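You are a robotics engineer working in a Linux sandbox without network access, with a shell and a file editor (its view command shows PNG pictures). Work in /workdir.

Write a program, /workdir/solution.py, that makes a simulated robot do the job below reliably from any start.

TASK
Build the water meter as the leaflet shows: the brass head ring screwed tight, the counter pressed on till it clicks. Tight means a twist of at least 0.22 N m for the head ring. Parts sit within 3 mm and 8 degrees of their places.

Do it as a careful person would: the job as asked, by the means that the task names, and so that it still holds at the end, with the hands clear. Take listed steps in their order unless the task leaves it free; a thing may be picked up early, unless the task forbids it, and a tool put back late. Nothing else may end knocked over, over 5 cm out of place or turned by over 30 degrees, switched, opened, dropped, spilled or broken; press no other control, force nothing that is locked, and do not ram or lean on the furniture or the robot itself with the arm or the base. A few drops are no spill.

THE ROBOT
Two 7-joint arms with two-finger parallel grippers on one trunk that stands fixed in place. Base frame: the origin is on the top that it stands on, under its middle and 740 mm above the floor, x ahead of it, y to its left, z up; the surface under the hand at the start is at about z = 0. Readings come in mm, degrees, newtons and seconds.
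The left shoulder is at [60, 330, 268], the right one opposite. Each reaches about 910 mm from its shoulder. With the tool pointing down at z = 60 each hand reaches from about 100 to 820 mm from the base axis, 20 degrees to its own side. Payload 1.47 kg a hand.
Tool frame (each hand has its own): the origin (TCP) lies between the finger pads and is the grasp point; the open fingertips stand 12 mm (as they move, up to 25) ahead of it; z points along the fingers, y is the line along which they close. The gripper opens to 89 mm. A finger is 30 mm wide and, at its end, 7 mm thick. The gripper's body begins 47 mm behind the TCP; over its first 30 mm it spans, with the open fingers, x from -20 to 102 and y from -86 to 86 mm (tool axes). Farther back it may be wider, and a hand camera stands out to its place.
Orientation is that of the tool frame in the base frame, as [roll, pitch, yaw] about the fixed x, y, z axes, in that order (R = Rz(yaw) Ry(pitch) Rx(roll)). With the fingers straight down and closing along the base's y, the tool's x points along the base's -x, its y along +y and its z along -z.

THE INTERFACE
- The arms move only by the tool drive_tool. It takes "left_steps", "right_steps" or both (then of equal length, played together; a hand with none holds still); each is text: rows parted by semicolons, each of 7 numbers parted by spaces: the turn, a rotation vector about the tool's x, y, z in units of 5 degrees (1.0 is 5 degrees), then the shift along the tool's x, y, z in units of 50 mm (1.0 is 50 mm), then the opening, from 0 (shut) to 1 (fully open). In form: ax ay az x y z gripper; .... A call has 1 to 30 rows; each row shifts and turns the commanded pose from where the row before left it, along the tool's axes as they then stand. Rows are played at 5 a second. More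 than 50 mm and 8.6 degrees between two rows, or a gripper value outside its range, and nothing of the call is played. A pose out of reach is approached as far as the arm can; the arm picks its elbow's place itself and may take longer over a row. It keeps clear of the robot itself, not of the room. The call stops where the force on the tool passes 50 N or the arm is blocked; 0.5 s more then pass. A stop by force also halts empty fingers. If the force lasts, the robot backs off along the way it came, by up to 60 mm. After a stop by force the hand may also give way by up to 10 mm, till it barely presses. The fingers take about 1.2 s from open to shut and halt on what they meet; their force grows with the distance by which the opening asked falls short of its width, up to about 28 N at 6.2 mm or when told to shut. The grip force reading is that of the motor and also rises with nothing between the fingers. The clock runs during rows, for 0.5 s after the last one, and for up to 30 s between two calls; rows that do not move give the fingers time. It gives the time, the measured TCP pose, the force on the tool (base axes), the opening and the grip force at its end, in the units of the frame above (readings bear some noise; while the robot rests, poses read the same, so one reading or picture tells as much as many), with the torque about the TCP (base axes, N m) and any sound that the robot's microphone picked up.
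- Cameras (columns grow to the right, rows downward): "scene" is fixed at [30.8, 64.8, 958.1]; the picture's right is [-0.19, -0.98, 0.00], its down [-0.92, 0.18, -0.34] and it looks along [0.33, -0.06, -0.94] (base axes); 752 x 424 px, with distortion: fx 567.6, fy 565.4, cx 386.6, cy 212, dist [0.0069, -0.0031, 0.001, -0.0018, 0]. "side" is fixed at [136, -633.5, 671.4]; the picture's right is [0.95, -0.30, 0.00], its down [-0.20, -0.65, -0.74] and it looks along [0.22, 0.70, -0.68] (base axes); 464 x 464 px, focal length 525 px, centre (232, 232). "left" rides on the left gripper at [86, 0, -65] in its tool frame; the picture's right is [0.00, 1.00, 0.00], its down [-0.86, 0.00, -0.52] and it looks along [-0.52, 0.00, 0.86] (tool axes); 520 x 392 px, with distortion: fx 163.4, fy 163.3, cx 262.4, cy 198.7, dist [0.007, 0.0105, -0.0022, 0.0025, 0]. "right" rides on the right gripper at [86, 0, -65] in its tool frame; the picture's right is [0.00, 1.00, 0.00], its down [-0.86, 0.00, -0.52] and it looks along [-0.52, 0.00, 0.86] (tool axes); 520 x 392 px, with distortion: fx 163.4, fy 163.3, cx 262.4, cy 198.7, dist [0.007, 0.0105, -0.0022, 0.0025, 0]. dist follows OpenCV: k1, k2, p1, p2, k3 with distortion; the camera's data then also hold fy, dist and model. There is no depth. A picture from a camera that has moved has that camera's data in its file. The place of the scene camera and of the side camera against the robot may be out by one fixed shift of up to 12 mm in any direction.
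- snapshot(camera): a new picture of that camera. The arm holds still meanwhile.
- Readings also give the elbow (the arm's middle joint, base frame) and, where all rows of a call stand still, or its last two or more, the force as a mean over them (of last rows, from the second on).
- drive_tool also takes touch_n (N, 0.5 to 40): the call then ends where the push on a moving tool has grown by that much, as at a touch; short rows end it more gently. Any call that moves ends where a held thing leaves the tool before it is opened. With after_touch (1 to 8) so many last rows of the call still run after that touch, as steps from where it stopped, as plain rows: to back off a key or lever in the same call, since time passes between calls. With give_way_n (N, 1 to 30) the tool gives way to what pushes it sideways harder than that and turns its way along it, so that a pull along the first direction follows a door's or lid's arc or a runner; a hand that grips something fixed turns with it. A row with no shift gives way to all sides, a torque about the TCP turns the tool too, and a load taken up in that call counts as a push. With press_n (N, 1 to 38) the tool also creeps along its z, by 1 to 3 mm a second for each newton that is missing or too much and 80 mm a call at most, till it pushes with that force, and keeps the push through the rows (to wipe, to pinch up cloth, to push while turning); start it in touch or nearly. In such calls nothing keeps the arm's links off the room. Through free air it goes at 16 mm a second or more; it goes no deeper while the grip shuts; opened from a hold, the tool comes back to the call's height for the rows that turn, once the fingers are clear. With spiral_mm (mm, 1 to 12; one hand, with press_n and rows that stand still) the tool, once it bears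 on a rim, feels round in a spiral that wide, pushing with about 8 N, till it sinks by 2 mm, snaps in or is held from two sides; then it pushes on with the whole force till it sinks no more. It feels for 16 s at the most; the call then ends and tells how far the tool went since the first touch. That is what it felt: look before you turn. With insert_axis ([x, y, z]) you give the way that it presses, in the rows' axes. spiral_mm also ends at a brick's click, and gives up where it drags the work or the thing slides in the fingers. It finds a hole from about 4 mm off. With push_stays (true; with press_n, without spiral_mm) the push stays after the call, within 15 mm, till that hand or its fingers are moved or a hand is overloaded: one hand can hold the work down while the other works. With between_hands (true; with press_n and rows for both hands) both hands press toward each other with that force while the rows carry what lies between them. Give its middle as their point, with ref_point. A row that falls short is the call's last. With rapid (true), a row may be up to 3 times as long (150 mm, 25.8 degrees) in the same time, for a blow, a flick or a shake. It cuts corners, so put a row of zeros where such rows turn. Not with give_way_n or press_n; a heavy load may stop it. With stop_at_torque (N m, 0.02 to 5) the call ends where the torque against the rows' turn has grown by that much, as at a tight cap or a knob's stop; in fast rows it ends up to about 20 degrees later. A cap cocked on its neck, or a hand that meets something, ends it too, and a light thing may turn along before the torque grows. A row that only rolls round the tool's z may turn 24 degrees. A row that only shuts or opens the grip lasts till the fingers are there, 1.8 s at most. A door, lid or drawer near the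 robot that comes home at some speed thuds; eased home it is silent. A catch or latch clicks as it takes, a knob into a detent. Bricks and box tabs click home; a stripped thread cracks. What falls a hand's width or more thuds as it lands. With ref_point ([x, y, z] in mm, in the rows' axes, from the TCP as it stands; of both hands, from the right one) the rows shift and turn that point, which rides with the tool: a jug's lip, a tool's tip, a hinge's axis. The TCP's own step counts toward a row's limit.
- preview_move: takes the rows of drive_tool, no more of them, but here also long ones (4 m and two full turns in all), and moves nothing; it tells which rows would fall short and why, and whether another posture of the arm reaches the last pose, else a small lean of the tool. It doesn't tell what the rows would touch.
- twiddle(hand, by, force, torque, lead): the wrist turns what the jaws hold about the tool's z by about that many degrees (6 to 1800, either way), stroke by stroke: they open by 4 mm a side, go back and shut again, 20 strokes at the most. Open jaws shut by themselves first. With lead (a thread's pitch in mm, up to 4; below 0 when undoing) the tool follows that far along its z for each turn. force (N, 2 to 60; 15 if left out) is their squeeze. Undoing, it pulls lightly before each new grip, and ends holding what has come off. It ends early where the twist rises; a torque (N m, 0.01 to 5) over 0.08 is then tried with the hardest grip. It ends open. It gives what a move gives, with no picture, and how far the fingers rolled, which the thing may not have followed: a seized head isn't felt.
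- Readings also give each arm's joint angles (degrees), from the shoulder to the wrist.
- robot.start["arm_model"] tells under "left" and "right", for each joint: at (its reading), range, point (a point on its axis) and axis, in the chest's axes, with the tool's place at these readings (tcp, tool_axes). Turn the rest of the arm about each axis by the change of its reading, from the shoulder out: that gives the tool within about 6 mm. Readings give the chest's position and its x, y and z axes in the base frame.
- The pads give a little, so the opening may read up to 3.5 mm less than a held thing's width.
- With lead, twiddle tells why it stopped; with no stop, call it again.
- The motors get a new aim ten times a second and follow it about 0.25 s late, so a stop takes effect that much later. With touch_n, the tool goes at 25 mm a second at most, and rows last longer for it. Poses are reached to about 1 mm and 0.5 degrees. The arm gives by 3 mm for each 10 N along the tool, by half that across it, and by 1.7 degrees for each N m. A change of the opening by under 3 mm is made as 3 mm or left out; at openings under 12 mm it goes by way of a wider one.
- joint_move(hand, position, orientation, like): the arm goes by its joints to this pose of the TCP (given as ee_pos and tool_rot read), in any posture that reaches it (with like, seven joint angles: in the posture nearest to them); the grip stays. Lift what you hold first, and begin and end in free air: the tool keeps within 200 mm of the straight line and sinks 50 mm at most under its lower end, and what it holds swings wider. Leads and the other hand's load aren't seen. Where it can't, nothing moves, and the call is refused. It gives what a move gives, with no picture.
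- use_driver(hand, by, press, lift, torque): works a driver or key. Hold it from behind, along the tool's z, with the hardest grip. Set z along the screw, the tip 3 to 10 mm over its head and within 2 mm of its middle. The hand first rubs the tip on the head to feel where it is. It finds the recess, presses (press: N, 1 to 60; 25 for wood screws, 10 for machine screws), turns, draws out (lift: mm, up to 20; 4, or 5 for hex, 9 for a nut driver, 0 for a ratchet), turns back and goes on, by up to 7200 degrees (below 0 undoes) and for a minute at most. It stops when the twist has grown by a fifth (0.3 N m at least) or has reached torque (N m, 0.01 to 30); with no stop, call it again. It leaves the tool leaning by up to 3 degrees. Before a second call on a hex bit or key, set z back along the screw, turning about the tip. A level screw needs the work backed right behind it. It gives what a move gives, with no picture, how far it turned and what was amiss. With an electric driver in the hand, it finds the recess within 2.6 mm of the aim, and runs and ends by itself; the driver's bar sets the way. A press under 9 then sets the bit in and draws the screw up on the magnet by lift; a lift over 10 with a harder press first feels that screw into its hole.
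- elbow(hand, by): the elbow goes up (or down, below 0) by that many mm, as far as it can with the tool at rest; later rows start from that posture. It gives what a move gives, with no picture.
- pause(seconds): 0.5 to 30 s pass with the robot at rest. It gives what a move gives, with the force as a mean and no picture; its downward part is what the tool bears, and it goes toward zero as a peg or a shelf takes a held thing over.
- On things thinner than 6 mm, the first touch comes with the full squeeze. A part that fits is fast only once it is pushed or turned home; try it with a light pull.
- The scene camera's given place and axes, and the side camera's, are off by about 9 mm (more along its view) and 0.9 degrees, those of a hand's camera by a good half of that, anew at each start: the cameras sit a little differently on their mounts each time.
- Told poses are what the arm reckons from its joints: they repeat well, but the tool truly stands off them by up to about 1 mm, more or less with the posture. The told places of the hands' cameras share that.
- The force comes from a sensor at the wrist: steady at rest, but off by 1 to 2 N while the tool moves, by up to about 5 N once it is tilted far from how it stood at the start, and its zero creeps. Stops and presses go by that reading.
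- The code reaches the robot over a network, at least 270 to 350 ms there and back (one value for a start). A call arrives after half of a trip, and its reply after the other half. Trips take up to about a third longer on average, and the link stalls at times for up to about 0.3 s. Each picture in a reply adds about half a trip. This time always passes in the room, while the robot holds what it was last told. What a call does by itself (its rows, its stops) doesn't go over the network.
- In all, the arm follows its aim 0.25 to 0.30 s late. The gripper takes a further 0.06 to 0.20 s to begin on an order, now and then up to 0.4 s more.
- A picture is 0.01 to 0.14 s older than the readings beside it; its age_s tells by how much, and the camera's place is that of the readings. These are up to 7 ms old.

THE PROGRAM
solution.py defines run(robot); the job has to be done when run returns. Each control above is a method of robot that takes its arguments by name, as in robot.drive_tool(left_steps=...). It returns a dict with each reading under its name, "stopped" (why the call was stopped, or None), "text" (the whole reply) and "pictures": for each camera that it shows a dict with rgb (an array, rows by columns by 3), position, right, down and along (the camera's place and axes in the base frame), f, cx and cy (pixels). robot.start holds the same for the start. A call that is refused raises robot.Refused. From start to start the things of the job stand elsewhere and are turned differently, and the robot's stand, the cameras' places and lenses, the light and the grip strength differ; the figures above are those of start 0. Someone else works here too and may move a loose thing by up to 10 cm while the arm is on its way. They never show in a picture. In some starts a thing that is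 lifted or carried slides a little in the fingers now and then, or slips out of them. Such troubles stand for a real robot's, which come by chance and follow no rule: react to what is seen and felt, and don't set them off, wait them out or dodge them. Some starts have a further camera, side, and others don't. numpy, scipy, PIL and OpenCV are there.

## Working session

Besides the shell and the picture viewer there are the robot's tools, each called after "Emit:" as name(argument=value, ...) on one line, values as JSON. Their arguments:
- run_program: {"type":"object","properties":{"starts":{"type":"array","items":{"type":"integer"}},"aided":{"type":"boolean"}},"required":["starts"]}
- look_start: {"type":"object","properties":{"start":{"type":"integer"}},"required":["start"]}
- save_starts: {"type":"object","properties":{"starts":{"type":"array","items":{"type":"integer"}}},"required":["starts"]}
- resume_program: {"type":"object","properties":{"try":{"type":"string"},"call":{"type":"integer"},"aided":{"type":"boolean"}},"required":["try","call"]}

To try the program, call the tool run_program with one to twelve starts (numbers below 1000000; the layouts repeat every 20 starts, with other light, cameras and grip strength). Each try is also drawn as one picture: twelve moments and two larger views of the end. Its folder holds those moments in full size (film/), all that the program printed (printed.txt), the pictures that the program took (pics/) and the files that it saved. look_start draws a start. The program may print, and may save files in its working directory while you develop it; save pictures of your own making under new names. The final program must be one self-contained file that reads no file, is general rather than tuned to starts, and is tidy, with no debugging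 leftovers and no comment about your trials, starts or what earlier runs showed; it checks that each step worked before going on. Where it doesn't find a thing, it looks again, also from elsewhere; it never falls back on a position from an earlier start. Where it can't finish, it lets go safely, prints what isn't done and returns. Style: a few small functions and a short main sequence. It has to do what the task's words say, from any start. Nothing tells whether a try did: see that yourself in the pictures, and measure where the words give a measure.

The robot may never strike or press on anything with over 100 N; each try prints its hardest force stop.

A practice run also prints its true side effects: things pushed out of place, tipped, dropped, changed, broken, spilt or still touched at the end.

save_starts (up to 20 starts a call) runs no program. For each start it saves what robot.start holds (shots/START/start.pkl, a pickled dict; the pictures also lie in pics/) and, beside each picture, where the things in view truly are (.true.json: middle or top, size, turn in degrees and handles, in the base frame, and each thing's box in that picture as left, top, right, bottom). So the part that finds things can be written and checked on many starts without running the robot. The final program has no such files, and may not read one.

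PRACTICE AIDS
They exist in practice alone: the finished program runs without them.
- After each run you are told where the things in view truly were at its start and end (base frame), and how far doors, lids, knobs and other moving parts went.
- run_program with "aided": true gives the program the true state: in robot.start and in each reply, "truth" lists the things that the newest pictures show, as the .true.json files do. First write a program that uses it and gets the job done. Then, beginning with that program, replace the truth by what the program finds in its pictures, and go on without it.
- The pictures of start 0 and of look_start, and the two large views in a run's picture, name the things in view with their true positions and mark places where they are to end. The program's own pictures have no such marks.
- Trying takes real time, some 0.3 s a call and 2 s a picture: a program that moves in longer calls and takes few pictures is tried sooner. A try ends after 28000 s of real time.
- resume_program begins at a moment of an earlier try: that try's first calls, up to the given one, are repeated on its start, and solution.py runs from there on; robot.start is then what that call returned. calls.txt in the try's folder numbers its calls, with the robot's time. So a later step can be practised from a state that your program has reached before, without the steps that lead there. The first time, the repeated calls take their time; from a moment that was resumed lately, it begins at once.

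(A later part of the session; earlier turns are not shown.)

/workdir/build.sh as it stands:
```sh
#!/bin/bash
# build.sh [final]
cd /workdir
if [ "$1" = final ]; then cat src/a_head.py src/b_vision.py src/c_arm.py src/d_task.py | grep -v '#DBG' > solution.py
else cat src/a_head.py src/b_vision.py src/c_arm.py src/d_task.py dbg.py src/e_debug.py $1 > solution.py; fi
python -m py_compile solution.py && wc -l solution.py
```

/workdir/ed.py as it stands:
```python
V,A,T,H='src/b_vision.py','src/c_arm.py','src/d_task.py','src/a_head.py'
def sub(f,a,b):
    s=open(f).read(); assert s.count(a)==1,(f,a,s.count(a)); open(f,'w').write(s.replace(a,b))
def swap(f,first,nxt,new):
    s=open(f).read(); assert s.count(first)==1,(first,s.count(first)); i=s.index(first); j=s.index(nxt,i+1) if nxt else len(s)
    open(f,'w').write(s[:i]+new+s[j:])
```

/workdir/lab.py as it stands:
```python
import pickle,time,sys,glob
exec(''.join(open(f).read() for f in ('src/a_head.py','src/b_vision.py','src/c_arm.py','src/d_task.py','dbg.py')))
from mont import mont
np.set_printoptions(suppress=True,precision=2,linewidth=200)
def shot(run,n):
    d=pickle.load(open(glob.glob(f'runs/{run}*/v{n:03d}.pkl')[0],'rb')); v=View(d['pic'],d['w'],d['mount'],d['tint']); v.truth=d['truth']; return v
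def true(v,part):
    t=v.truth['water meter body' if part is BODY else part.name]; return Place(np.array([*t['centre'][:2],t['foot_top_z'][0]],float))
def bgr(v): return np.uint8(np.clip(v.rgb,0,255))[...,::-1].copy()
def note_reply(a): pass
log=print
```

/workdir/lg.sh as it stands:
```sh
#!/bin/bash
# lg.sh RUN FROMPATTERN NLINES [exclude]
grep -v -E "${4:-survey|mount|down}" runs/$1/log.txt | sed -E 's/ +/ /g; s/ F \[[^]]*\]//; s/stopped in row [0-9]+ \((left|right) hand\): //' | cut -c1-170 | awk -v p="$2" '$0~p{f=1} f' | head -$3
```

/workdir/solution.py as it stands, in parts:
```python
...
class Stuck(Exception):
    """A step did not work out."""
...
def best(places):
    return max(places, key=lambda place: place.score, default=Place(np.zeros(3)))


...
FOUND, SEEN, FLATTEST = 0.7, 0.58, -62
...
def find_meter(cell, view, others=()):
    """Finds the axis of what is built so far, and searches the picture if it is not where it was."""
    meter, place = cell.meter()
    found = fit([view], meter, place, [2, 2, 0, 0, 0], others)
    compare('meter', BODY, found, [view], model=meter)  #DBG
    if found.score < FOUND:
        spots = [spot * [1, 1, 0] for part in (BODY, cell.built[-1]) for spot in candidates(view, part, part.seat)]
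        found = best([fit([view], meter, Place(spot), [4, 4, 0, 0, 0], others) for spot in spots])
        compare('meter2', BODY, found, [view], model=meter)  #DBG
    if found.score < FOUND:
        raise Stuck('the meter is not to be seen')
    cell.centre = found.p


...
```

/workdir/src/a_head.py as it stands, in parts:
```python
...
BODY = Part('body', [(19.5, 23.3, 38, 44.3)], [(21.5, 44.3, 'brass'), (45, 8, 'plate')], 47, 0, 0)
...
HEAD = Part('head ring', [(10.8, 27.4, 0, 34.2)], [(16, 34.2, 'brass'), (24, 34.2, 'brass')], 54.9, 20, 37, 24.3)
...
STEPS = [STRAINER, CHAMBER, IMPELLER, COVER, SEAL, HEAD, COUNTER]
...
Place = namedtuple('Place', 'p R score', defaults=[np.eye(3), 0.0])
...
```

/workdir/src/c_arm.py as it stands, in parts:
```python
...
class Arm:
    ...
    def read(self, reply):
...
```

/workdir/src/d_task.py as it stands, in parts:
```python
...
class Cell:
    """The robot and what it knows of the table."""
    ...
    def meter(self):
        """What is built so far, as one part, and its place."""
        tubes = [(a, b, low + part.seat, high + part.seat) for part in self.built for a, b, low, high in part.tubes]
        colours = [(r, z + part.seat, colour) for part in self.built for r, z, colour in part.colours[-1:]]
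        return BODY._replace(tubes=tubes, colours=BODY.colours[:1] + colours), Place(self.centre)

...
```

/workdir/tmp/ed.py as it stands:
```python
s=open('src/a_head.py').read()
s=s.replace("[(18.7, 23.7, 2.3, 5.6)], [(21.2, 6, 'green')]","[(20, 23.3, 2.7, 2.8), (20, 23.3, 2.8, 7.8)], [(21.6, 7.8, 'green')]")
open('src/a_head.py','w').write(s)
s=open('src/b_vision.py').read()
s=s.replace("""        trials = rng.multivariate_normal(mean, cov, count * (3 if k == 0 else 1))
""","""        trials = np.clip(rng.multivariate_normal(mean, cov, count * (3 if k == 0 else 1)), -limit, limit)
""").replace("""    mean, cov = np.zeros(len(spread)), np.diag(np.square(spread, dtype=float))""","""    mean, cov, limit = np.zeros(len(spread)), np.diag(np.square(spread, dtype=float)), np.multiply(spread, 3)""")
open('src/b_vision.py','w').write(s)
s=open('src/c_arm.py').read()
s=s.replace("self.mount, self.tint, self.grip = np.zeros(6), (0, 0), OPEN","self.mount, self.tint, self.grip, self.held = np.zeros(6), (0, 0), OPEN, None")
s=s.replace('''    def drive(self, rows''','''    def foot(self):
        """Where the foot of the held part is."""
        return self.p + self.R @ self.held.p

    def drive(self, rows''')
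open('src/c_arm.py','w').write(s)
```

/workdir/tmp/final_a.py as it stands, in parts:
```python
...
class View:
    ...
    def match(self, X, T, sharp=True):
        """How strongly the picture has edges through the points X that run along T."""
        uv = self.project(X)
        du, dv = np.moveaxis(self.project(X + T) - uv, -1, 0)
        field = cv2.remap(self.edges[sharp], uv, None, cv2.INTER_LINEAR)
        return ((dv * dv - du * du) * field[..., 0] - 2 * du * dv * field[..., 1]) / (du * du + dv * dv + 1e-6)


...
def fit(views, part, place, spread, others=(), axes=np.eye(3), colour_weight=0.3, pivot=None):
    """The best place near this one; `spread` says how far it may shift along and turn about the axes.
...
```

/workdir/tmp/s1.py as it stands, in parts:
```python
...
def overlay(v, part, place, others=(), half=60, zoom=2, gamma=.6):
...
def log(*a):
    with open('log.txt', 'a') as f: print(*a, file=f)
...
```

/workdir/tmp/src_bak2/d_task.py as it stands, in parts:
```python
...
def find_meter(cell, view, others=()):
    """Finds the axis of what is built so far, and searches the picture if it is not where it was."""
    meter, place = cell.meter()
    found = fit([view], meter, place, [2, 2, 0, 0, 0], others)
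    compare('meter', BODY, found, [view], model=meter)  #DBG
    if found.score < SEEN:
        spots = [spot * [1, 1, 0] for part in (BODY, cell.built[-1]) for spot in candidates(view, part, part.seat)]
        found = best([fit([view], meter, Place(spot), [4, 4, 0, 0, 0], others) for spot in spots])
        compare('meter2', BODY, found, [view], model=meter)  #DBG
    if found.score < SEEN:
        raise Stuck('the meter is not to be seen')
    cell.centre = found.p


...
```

Emit:
run_program(starts=[10,14], aided=true)

```text
start 10: the program ran to its end; ended at 1408 s after 711 calls; force stops 0; side effects: none; picture: runs/093_start10/film.png
truly, at the start (base frame, mm): water meter body middle [279.0, -126.0, 22.0], turned 33.0 degrees; strainer basket middle [112.0, 89.0, 17.0], turned -54.0 degrees; measuring chamber middle [345.0, 196.0, 26.0], turned -2.0 degrees; impeller middle [266.0, 161.0, 29.0], turned -161.0 degrees; chamber cover middle [430.0, 51.0, 18.0], turned 33.0 degrees; sealing ring middle [162.0, -324.0, 4.0], turned 46.0 degrees; head ring middle [417.0, -473.0, 22.0], turned -58.0 degrees; counter middle [310.0, -351.0, 17.0], turned 67.0 degrees; water meter leaflet middle [592.0, -17.0, 133.0], turned -92.0 degrees; meter insert tray middle [336.0, 146.0, 6.0], turned -85.0 degrees; meter head tray middle [346.0, -391.0, 6.0], turned -84.0 degrees
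truly, at the end (base frame, mm): water meter body middle [279.0, -126.0, 22.0], turned 33.0 degrees; strainer basket middle [279.0, -126.0, 37.0], turned 108.0 degrees; measuring chamber middle [278.0, -126.0, 43.0], turned 94.0 degrees; impeller middle [65.0, -37.0, 11.0], turned -149.0 degrees; chamber cover middle [430.0, 51.0, 18.0], turned 33.0 degrees; sealing ring middle [162.0, -324.0, 4.0], turned 46.0 degrees; head ring middle [417.0, -473.0, 22.0], turned -58.0 degrees; counter middle [310.0, -351.0, 17.0], turned 67.0 degrees; meter head tray middle [346.0, -391.0, 6.0], turned -84.0 degrees; meter insert tray middle [336.0, 146.0, 6.0], turned -85.0 degrees
Setback: SCENE.
Setback: the strainer basket has moved.
Setback: SCENE.
Setback: SCENE.
Setback: the impeller slipped out.
Setback: a place is out of reach.
Setback: a place is out of reach.
Setback: a place is out of reach.
Setback: a place is out of reach.
Setback: a place is out of reach.
Setback: a place is out of reach.
Setback: a place is out of reach.
Setback: a place is out of reach.
Setback: a place is out of reach.
Setback: a place is out of reach.
Not done: impeller, chamber cover, sealing ring, head ring, counter

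start 14: the program ran to its end; ended at 1784 s after 987 calls; force stops 0; side effects: none; picture: runs/093_start14/film.png
truly, at the start (base frame, mm): water meter body middle [283.0, -121.0, 22.0], turned 146.0 degrees; strainer basket middle [49.0, 81.0, 17.0], turned 10.0 degrees; measuring chamber middle [265.0, 44.0, 26.0], turned -172.0 degrees; impeller middle [230.0, 210.0, 29.0], turned -90.0 degrees; chamber cover middle [272.0, 141.0, 18.0], turned -115.0 degrees; sealing ring middle [184.0, -364.0, 9.0], turned -118.0 degrees; head ring middle [298.0, -381.0, 22.0], turned 166.0 degrees; counter middle [314.0, -463.0, 17.0], turned -61.0 degrees; meter insert tray middle [296.0, 128.0, 6.0], turned -96.0 degrees; water meter leaflet middle [565.0, -145.0, 133.0], turned -89.0 degrees
truly, at the end (base frame, mm): water meter body middle [283.0, -121.0, 22.0], turned 146.0 degrees; strainer basket middle [284.0, -121.0, 36.0], turned -168.0 degrees; measuring chamber middle [284.0, -120.0, 42.0], turned 140.0 degrees; impeller middle [284.0, -120.0, 50.0], turned 64.0 degrees; chamber cover middle [283.0, -121.0, 70.0], turned 149.0 degrees; sealing ring middle [283.0, -121.0, 48.0], turned 147.0 degrees; head ring middle [283.0, -121.0, 54.0], turned -64.0 degrees; counter middle [283.0, -121.0, 83.0], turned 45.0 degrees; meter head tray middle [243.0, -371.0, 6.0], turned -88.0 degrees; meter insert tray middle [296.0, 128.0, 6.0], turned -96.0 degrees
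Setback: SCENE.
Setback: the strainer basket has moved.
Setback: SCENE.
Setback: SCENE.
Setback: SCENE.
Setback: SCENE.
Setback: SCENE.
The meter is built.
```

```bash
cd /workdir; ./lg.sh 093_start10 "" 120 "survey|mount|down|seated|find|open|miss|posture|same|slid|meter body|level|lower|fasten" | cut -c1-150 | head -75; echo ======; ./lg.sh 093_start14 "" 150 "survey|mount|down|seated|find|open|miss|posture|same|slid|meter body|level|lower|fasten|\*|grip" | cut -c1-130
```

```text
== mark build strainer basket 50.2
approach left tried 1 trouble 228.0 375.0 price -167.0 [-0. -0. -1.] [ -0. -0. -24.21] room [75.22] [ 44. -39. 24. 169. 20. 50. 110.] 69.0
== mark grip strainer basket 112.5
SCENE drop strainer basket [458. -70. 31.]
 true dropped ([453.0, -87.0, 17.0], [0.0, 33.0], 0) tcp [462.7 -27.5 56.4] w 46.4 0.0
STUCK SCENE
== mark build strainer basket 161.6
v009 rests strainer q 1.50 p [453. -87.4 0.8] t 0 err [-0.1 -0.4 0.5] tt 0 4 [-0.01 -0. 1. ]
approach left tried 1 trouble 366.0 1087.0 price -84.0 [ 0. -0. -1.] [ -0. -0. -24.21] room [109.38] [-18. 88. 102. 108. -84. 100. -99.] 17.0
STUCK the strainer basket has moved
== mark build strainer basket 238.1
v018 rests strainer q 1.62 p [427.8 -34.1 0.8] t 1 err [-0.4 -1. 0.4] tt 0 4 [-0.01 0. 1. ]
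approach left tried 1 trouble 250.0 1343.0 price -200.0 [-0. 0. -1.] [ -0. -0. -24.21] room [104.41] [-29. 86. 102. 121. -80. 98. 53.] 28.0
== mark grip strainer basket 404.2
v022 meter body q 2.06 p [ 279.1 -125.4 0. ] t 0 err [0.1 0.6 0. ] tt 0
 * 425.1 left [ 279.8 -128. 94.2] w 36.8 "touch
 * 429.6 left [ 279.3 -127.4 71.3] w 36.8 'it sank and bears again, or is held from two sides
 true release ([279.0, -126.0, 37.0], [20.0, 53.0], 0) tcp [ 279.4 -127.5 71.3] w 36.8 25.9
 tamp 0.5
 true tamped ([279.0, -126.0, 37.0], [20.0, 53.0], 0) tcp [ 278.9 -125.6 78.6] w 24.8 0.1
== mark build measuring chamber 452.6
approach left tried 1 trouble 374.0 1075.0 price -76.0 [-0. 0. -1.] [ -0. -0. -24.63] room [58.67] [-63. 87. 111. 152. -70. 98. 40.] 70.0
== mark grip measuring chamber 482.3
SCENE drop measuring chamber [466. 7. 29.]
 true dropped ([465.0, -17.0, 24.0], [-6.0, 53.0], 55) tcp [458.9 -43. 57.9] w 40.4 0.1
STUCK SCENE
== mark build measuring chamber 519.9
v032 rests measuring q 2.00 p [438.2 -12.5 16.8] t 90 err [-0.1 -1.4 0.7] tt 90 4 [ 0.03 -1. -0.01]
approach left tried 1 trouble 1043.0 4043.0 price 664.0 [-0.01 0.42 -0.91] [ -0. -0. -17.94] room [89.47] [ 20. 30. 36. 104. -31. 76. -19.] 62.0
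== mark grip measuring chamber 590.1
 * 612.0 left [359.7 171.3 33.1] w 30.4 "touch
 * 614.8 left [359.8 171.5 33.1] w 30.0 "touch
 true release ([352.0, 157.0, 26.0], [5.0, 48.0], 4) tcp [359.7 171.4 33.1] w 30.0 25.6
v039 rests measuring q 2.16 p [351.8 157.8 6.2] t 1 err [0.1 0.3 1.1] tt 0 4 [0.01 0.02 1. ]
approach left tried 1 trouble 298.0 1824.0 price -152.0 [-0. -0. -1.] [ -0. -0. -24.63] room [73.47] [ -4. -33. 43. 158. 28. 51. 65.] 71.0
== mark grip measuring chamber 673.4
v043 meter body q 1.72 p [ 278.7 -126.3 0. ] t 0 err [-0.3 -0.3 0. ] tt 0
 * 700.3 left [ 278.1 -127.5 81.6] w 30.8 "touch
 true release ([278.0, -127.0, 42.0], [22.0, 63.0], 0) tcp [ 278.3 -127.4 81.6] w 30.8 25.4
 * 718.3 left [ 279.1 -126.8 88.3] w 18.8 "touch
 tamp 0.7
 true tamped ([278.0, -126.0, 43.0], [22.0, 63.0], 0) tcp [ 278.9 -126.7 89.3] w 18.8 0.2
== mark build impeller 730.5
approach left tried 1 trouble 922.0 1845.0 price 472.0 [-0. 0. -1.] [ -0. -0. -24.89] room [100.49] [ 8. -24. 29. 155. 15. 47. 4.] 58.0
== mark grip impeller 757.8
SCENE drop impeller [466. 8. 26.]
 true dropped ([451.0, -39.0, 10.0], [-6.0, 27.0], 103) tcp [458.3 -45.7 58.3] w 20.8 0.0
STUCK SCENE
== mark build impeller 797.4
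v053 rests impeller q 1.24 p [450.2 -15.9 16.1] t 102 err [-0.1 0.3 1.3] tt 103 4 [ 0.03 -0.98 -0.21]
approach left tried 2 trouble 726.0 3726.0 price 366.0 [-0.01 0.42 -0.91] [ -0. -0. -22.08] room [88.34] [ 70. 29. -23. 103. -5. 69. -38.] 63.0
== mark grip impeller 860.1
 * 879.4 left [180. -50.9 45.9] w 0.0 'the held thing left the tool
STUCK the impeller slipped out
== mark build impeller 881.4
v059 rests impeller q 1.32 p [ 80.3 -52.5 24.1] t 109 err [1.3 1.7 5.4] tt 90 2 [-0.59 0.73 -0.33]
STUCK a place is out of reach
== mark build impeller 913.9
v062 rests impeller q 1.17 p [ 79.5 -62. 16.5] t 96 err [ 2.8 -4.9 3.1] tt 90 2 [-0.5 0.86 -0.1 ]
STUCK a place is out of reach
== mark build impeller 1018.6
v065 rests impeller q 1.13 p [ 79.7 -61.9 16.4] t 95 err [ 3.1 -4.7 3.3] tt 90 2 [-0.5 0.86 -0.09]
STUCK a place is out of reach
== mark build impeller 1046.3
v068 rests impeller q 1.15 p [ 79.7 -61.6 15.9] t 95 err [ 3. -4.5 2.9] tt 90 2 [-0.5 0.86 -0.09]
STUCK a place is out of reach
== mark build impeller 1074.6
v071 rests impeller q 1.14 p [ 79.8 -61.8 16.1] t 95 err [ 3. -4.7 3. ] tt 90 2 [-0.5 0.86 -0.09]
STUCK a place is out of reach
== mark build impeller 1103.2
v074 rests impeller q 1.18 p [ 82.8 -60. 18.4] t 98 err [ 4.6 -3.9 4.1] tt 90 2 [-0.57 0.81 -0.14]
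STUCK a place is out of reach
== mark build impeller 1208.9
v077 rests impeller q 1.25 p [ 79.6 -55.4 27.9] t 113 err [ 2.3 -0.7 7.8] tt 90 2 [-0.52 0.76 -0.39]
STUCK a place is out of reach
======
== mark build strainer basket 46.9
approach left tried 5 trouble 648.0 1271.0 price 295.0 [-0.04 -0.1 -0.99] [ -0. -0. -24.96] room [68.38] [ 132. -82. -62. 170. -62
SCENE drop strainer basket [446. -61. 32.]
 true dropped ([443.0, -49.0, 17.0], [0.0, 33.0], 0) tcp [435.2 -17.8 54.6] w 46.4 0.0
STUCK SCENE
== mark build strainer basket 150.4
v008 rests strainer q 1.79 p [443. -47.8 0.2] t 0 err [-0.1 1.2 -0.2] tt 0 3 [-0.01 -0. 1. ]
approach left tried 1 trouble 703.0 1826.0 price 253.0 [ 0. -0. -1.] [ -0. -0. -24.21] room [107.06] [ 152. -52. -96. 119. -58. 68
STUCK the strainer basket has moved
== mark build strainer basket 209.4
v015 rests strainer q 1.62 p [390.6 -73.5 0.2] t 1 err [-0.4 0.8 -0.2] tt 0 4 [-0. 0.02 1. ]
approach left tried 1 trouble 727.0 2012.0 price 277.0 [ 0. 0. -1.] [ -0. -0. -24.21] room [110.61] [ 85. 12. -37. 126. 10. 45. -9
v019 meter body q 2.30 p [ 282.7 -120. 0. ] t 0 err [-0.3 1. 0. ] tt 0
 true release ([282.0, -121.0, 37.0], [20.0, 53.0], 0) tcp [ 282.3 -120.5 70.2] w 36.8 27.7
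 tamp 0.6
 true tamped ([282.0, -121.0, 37.0], [20.0, 53.0], 0) tcp [ 282.9 -120.4 77.8] w 24.8 0.1
== mark build measuring chamber 333.1
approach left tried 1 trouble 331.0 904.0 price -119.0 [-0. 0. -1.] [ -0. -0. -24.63] room [124.49] [ 78. -23. -33. 155. -17. 46. 
SCENE drop measuring chamber [435. -77. 29.]
 true dropped ([430.0, -81.0, 21.0], [0.0, 41.0], 0) tcp [432.4 -26.4 58. ] w 40.8 0.1
STUCK SCENE
== mark build measuring chamber 402.0
v029 rests measuring q 1.86 p [430. -79.7 0.7] t 1 err [0.5 1.4 0.6] tt 0 4 [0.02 0.01 1. ]
approach left tried 1 trouble 230.0 1059.0 price -201.0 [ 0. -0. -1.] [ -0. -0. -24.63] room [116.18] [ 52. 13. -6. 119. 2. 48. -1
v033 meter body q 1.83 p [ 282.4 -120.1 0. ] t 0 err [-0.6 0.9 0. ] tt 0
 true release ([282.0, -121.0, 42.0], [22.0, 63.0], 0) tcp [ 282. -120. 80.1] w 30.8 27.7
 tamp 0.2
 true tamped ([282.0, -121.0, 43.0], [22.0, 63.0], 0) tcp [ 282.4 -120. 88.7] w 18.9 0.0
== mark build impeller 539.2
approach left tried 3 trouble 1606.0 2177.0 price 1156.0 [-0.07 0.08 -0.99] [ -0. -0. -25.64] room [115.24] [ 81. -39. -44. 158. -
SCENE drop impeller [448. -67. 27.]
 true dropped ([437.0, -20.0, 10.0], [-11.0, 32.0], 103) tcp [434.1 -12.3 54. ] w 20.8 0.0
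STUCK SCENE
== mark build impeller 604.1
v043 rests impeller q 1.14 p [440.8 -42.4 15.5] t 102 err [-0.1 0.2 0.8] tt 103 4 [-0.17 0.97 -0.2 ]
approach left tried 1 trouble 746.0 3746.0 price 410.0 [ 0.07 -0.42 -0.91] [ -0. -0. -22.08] room [92.34] [ 133. -24. -101. 146. -
refused [ 143. 17. -111. 147. 20. 36. 31.] [83.34] False
refused [ 153. 37. -123. 164. 79. 37. -69.] [51.01] False
refused [ 120. 24. -124. 159. 74. 73. -141.] [76.72] False
 true release ([340.0, 185.0, 31.0], [4.0, 58.0], 16) tcp [347.1 206.3 37.5] w 24.4 28.0
v050 rests impeller q 1.45 p [342.2 191.6 5.1] t 0 err [-0.8 0.6 -0.5] tt 0 4 [0. 0. 1.]
approach left tried 1 trouble 419.0 1851.0 price -31.0 [ 0. 0. -1.] [ -0. -0. -24.89] room [77.65] [ 148. 59. -115. 154. 55. 72. -
v054 meter body q 1.42 p [ 282.4 -120.2 0. ] t 0 err [-0.6 0.8 0. ] tt 0
 true release ([282.0, -122.0, 50.0], [26.0, 73.0], 0) tcp [ 282.9 -120.6 88. ] w 10.8 28.1
== mark build chamber cover 795.6
approach left tried 1 trouble 985.0 1054.0 price 535.0 [-0. 0. -1.] [ -0. -0. -24.99] room [44.57] [ 138. 61. -107. 152. 62. 72. -
SCENE drop chamber cover [434. -25. 28.]
 true dropped ([430.0, -31.0, 13.0], [0.0, 26.0], 0) tcp [441.3 9.3 48.4] w 29.6 0.0
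STUCK SCENE
== mark build chamber cover 869.2
v064 rests chamber c q 1.86 p [430.5 -30. -0.4] t 1 err [ 0.3 0.9 -0.3] tt 0 4 [-0.02 -0.01 1. ]
approach left tried 1 trouble 958.0 1600.0 price 508.0 [ 0. 0. -1.] [ -0. -0. -24.99] room [102.47] [ 108. 23. -68. 128. 29. 47. -
v068 meter body q 1.39 p [ 282.6 -120.2 0. ] t 0 err [-0.4 0.8 0. ] tt 0
 true release ([282.0, -121.0, 70.0], [57.0, 83.0], 0) tcp [ 282.4 -120.5 95.8] w 20.0 27.4
== mark build sealing ring 990.7
approach right tried 4 trouble 869.0 1429.0 price 508.0 [-0.4 -0.14 -0.91] [ 13.5 -21.7 -23.53] room [98.7] [ 58. -54. -67. 158. -
v074 meter body q 1.28 p [ 283.1 -120.2 0. ] t 0 err [0.1 0.8 0. ] tt 0
 hang 0.4
 true release ([283.0, -119.0, 70.0], [65.0, 76.0], 3) tcp [ 262.3 -123.3 99.8] w 4.0 26.0
v076 caught sealing r q 0.39 p [ 282.8 -121.3 57.5] t 30 err [-0.6 0.1 8.8] tt 11
== mark build head ring 1096.2
approach right tried 1 trouble 787.0 1352.0 price 337.0 [ 0. -0. -1.] [ -0. -0. -21.78] room [91.4] [ 55. -62. -60. 167. -55. 69. 
SCENE drop head ring [ 432. -171. 40.]
 true dropped ([435.0, -198.0, 27.0], [-7.0, 61.0], 90) tcp [ 428.7 -201. 57.3] w 65.7 0.2
STUCK SCENE
== mark build head ring 1161.7
v083 caught sealing r q 0.35 p [ 281.8 -120.3 57.7] t 35 err [ 2. -0.5 8.9] tt 11
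v086 rests head ring q 1.48 p [ 439.2 -179.7 28.8] t 90 err [1.3 1.6 0.9] tt 90 3 [-0.23 -0.97 0.01]
approach right tried 2 trouble 1953.0 1953.0 price 1600.0 [ 0.41 -0.1 -0.91] [ -0. -0. -14.39] room [51.] [ 62. -22. -35. 162. -64
 true release ([279.0, -296.0, 32.0], [1.0, 64.0], 91) tcp [ 282.2 -297.8 45.7] w 33.1 28.4
v093 rests head ring q 1.40 p [ 283.8 -278.4 33.3] t 90 err [0.7 0.6 0.2] tt 90 4 [-0.36 -0.93 -0. ]
approach right tried 6 trouble 1330.0 4330.0 price 980.0 [ 0.15 0.4 -0.91] [ -0. -0. -11.8] room [89.05] [ 79. -46. -60. 158. 142.
 true release ([256.0, -380.0, 23.0], [5.0, 41.0], 2) tcp [ 246.8 -387.2 29.1] w 54.9 27.1
v100 rests head ring q 1.80 p [ 256.8 -380.4 5.4] t 1 err [ 1.6 -0.3 0.5] tt 0 4 [-0.02 0.01 1. ]
approach right tried 3 trouble 1061.0 2489.0 price 611.0 [-0.02 0.1 -0.99] [ -0. -0. -22.53] room [76.87] [ 57. -97. -67. 169. -64
v104 meter body q 0.76 p [ 283.2 -119.9 0. ] t 0 err [0.2 1.1 0. ] tt 0
 true release ([283.0, -121.0, 58.0], [41.0, 75.0], 0) tcp [ 285.6 -119.6 77. ] w 54.9 27.1
v106 ring head ring q 2.13 p [ 284.3 -121. 40.6] t 0 err [ 1.3 -0. -0.3] tt 0
 true release ([283.0, -121.0, 54.0], [37.0, 71.0], 0) tcp [ 283.8 -119.8 73.7] w 69.5 0.0
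== mark build counter 1569.2
approach right tried 1 trouble 682.0 1358.0 price 232.0 [ 0. 0. -1.] [ -0. -0. -23.55] room [91.38] [ -7. -30. -11. 167. -9. 43. 1
SCENE drop counter [ 436. -202. 35.]
 true dropped ([439.0, -227.0, 12.0], [0.0, 24.0], 0) tcp [ 438.6 -170.3 52.1] w 52.4 0.0
STUCK SCENE
== mark build counter 1639.5
v115 rests counter q 1.62 p [ 439.8 -225.7 1. ] t 0 err [0.8 1.3 1.2] tt 0 4 [ 0. -0. 1.]
approach right tried 1 trouble 503.0 1267.0 price 57.0 [ 0. -0. -1.] [ -0. -0. -23.55] room [93.28] [ 78. -16. -58. 150. -21. 41. 
v119 meter body q 2.15 p [ 283.8 -120.2 0. ] t 0 err [0.8 0.8 0. ] tt 0
 true release ([283.0, -121.0, 85.0], [73.0, 97.0], 0) tcp [ 284.7 -119.6 110.2] w 42.8 27.9
v121 countercounter q 2.21 p [ 283.9 -121.6 71.3] t 0 err [ 0.9 -0.6 -1.5] tt 0
pressed 24 [ 284.1 -121.6 119.9] [-6.1, -8.7, 25.4] 
 true clicked ([283.0, -121.0, 83.0], [71.0, 95.0], 0) tcp [ 282.8 -121.9 172.6] w 0.0 21.4
```

```bash
cd /workdir && cat > st.py <<'EOF'
import glob,re,numpy as np,collections
D=collections.defaultdict(list)
def err(l): 
    m=re.search(r'err \[([^\]]*)\]',l); return np.array(m.group(1).split(),float) if m else None
for f in sorted(glob.glob('runs/0[6-9]*/log.txt')):
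    if int(f[5:8])<70: continue
    L=open(f).read().split('\n')
    for i,l in enumerate(L[:-3]):
        if re.match(r'v\d+ same',l) and ' slid' in L[i+1] and ' meter ' in L[i+2] and l.endswith('tt 0'):
            e=[err(x) for x in L[i:i+3]]
            if any(x is None for x in e): continue
            q=[float(re.search(r' q (\S+)',x).group(1)) for x in L[i:i+3]]
            D[l.split()[2][:6]].append((e[0]-e[2],e[1]-e[2],q[1]/q[0],q[2]))
for k,v in D.items():
    a=np.array([x[0] for x in v]); b=np.array([x[1] for x in v]); r=np.array([x[2] for x in v]); q=np.array([x[3] for x in v])
    out=f'{k:7s} n {len(v):3d} meterq min {q.min():.2f} 10% {np.percentile(q,10):.2f} '
    for name,e in [('same',a),('slid',b),('mean',(a+b)/2),*[(f'>{t}',np.where((r>t)[:,None],b,a)) for t in (1.04,1.08,1.15)]]:
        d=np.hypot(*e[:,:2].T); out+=f'| {name} {np.sqrt((d**2).mean()):.2f} {np.percentile(d,90):.1f} {d.max():.1f} '
    print(out)
EOF
python st.py
```

```text
strain  n  36 meterq min 1.36 10% 1.75 | same 0.97 1.4 3.0 | slid 1.32 2.2 2.7 | mean 0.89 1.3 1.6 | >1.04 1.04 1.7 2.2 | >1.08 0.98 1.5 2.2 | >1.15 0.90 1.4 2.1 
measur  n  37 meterq min 1.25 10% 1.63 | same 1.59 1.9 7.4 | slid 1.27 1.7 4.2 | mean 1.36 1.5 5.8 | >1.04 1.19 1.6 4.2 | >1.08 1.15 1.5 4.2 | >1.15 1.14 1.5 4.2 
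impell  n  30 meterq min 1.12 10% 1.29 | same 1.29 1.8 3.9 | slid 1.55 2.5 3.4 | mean 1.28 2.0 3.6 | >1.04 1.35 1.9 3.9 | >1.08 1.37 2.0 3.9 | >1.15 1.30 1.8 3.9 
chambe  n  21 meterq min 0.97 10% 1.12 | same 0.95 1.4 1.9 | slid 0.97 1.4 2.1 | mean 0.85 1.1 1.2 | >1.04 0.94 1.4 2.1 | >1.08 0.83 1.3 1.4 | >1.15 0.80 1.2 1.4 
head    n  35 meterq min 0.76 10% 0.83 | same 1.95 2.8 3.9 | slid 1.86 2.8 3.1 | mean 1.84 2.7 3.0 | >1.04 1.81 2.7 3.0 | >1.08 1.77 2.7 3.0 | >1.15 1.76 2.7 3.0 
counte  n  29 meterq min 1.57 10% 1.65 | same 1.27 1.6 2.1 | slid 1.45 2.2 2.4 | mean 1.32 1.8 2.3 | >1.04 1.26 1.8 2.4 | >1.08 1.25 1.6 2.1 | >1.15 1.27 1.6 2.1 
sealin  n   3 meterq min 1.12 10% 1.14 | same 0.92 1.3 1.5 | slid 1.17 1.6 1.8 | mean 1.04 1.4 1.7 | >1.04 1.11 1.6 1.8 | >1.08 0.92 1.3 1.5 | >1.15 0.92 1.3 1.5 
```

```bash
cd /workdir && cat > st2.py <<'EOF'
from lab import *
import re,types,json
rows=[]
for f in sorted(glob.glob('runs/0[7-9]*/log.txt')):
    L=open(f).read().split('\n')
    for i,l in enumerate(L[:-3]):
        if re.match(r'v\d+ same +head',l) and ' meter ' in L[i+2] and 'err' in L[i+2]:
            rows.append((float(re.search(r' q (\S+)',L[i+2]).group(1)),f.split('/')[1],int(l[1:4])))
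rows.sort(); print([r[0] for r in rows])
cell=types.SimpleNamespace(built=[BODY]+STEPS[:5],centre=np.zeros(3)); meter,_=Cell.meter(cell)
ims=[]
for q,run,n in rows[:8]:
    try: v=shot(run+'/..'+'/'+run,n)
    except IndexError: continue
    c=true(v,BODY).p*[1,1,0]; others=[(HEAD,true(v,HEAD))]
    good=fit([v],meter,Place(c),[2,2,0,0,0],others)
    false=[fit([v],meter,Place(c+d*np.array([np.cos(a),np.sin(a),0])),[2,2,0,0,0],others).score for d in (10,15,25,40,70) for a in np.arange(0,6.2,1.05)]
    print(run,n,q,round(good.score,2),np.reshape(false,(5,-1)).max(1).round(2)); ims.append(overlay(v,meter,good,others,half=90,zoom=2))
cv2.imwrite('tmp/a.png',np.vstack([np.hstack((ims+[0*ims[0]]*8)[i:i+4]) for i in (0,4)]))
EOF
python st2.py
```

```text
[0.76, 0.77, 0.79, 0.8, 0.87, 0.89, 0.9, 0.91, 0.92, 0.93, 0.94, 0.95, 0.95, 0.95, 0.96, 0.97, 0.97, 1.0, 1.02, 1.03, 1.04, 1.06, 1.07, 1.08, 1.08, 1.1, 1.1, 1.13, 1.15, 1.15, 1.16, 1.19, 1.24, 1.25, 1.33, 1.4]
093_start14 104 0.76 0.75 [0.6  0.47 0.33 0.28 0.37]
086_start215 36 0.77 0.76 [0.52 0.42 0.24 0.35 0.31]
086_start210 62 0.79 0.79 [0.65 0.48 0.35 0.29 0.39]
074_start107 36 0.8 0.8 [0.7  0.49 0.33 0.33 0.9 ]
076_start111 38 0.87 0.88 [0.71 0.45 0.33 0.39 0.43]
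076_start118 46 0.89 0.89 [0.78 0.56 0.34 0.34 0.35]
079_start0 151 0.9 0.9 [0.55 0.48 0.31 0.38 0.35]
076_start117 36 0.91 0.95 [0.76 0.59 0.38 0.43 0.75]
```

View /workdir/tmp/a.png

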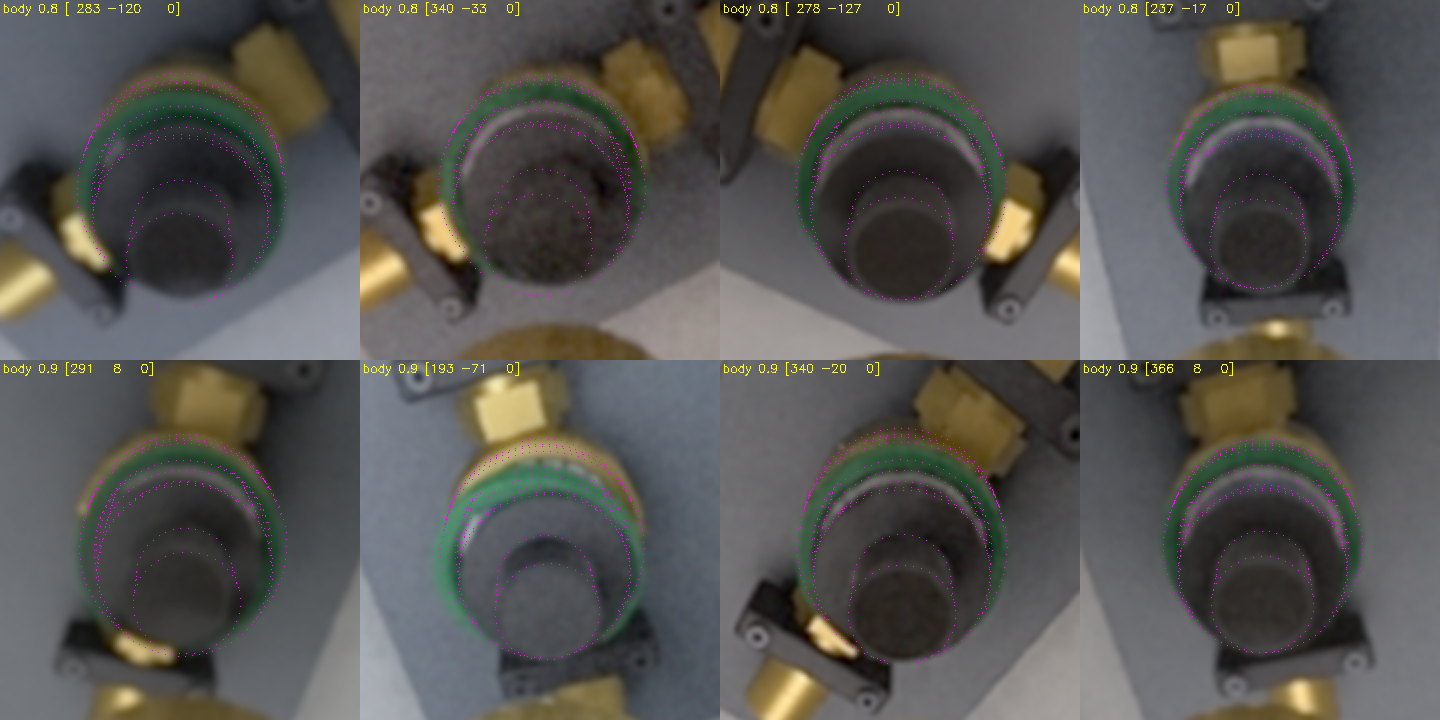

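```bash
cd /workdir && cat > e1.py <<'EOF'
from ed import *
sub(T,"""        found = best([fit([view], meter, Place(spot), [4, 4, 0, 0, 0], others) for spot in spots])
""","""        found = best([found, *[fit([view], meter, Place(spot), [4, 4, 0, 0, 0], others) for spot in spots]])
""")
sub(T,"""    if found.score < FOUND:
        raise Stuck('the meter is not to be seen')""","""    if found.score < SEEN:
        raise Stuck('the meter is not to be seen')""")
EOF
python e1.py && ./build.sh final && awk 'length>120{print FILENAME": "FNR": "length": "$0}' solution.py; cp solution.py tmp/final_b.py
```

```text
1255 solution.py
```

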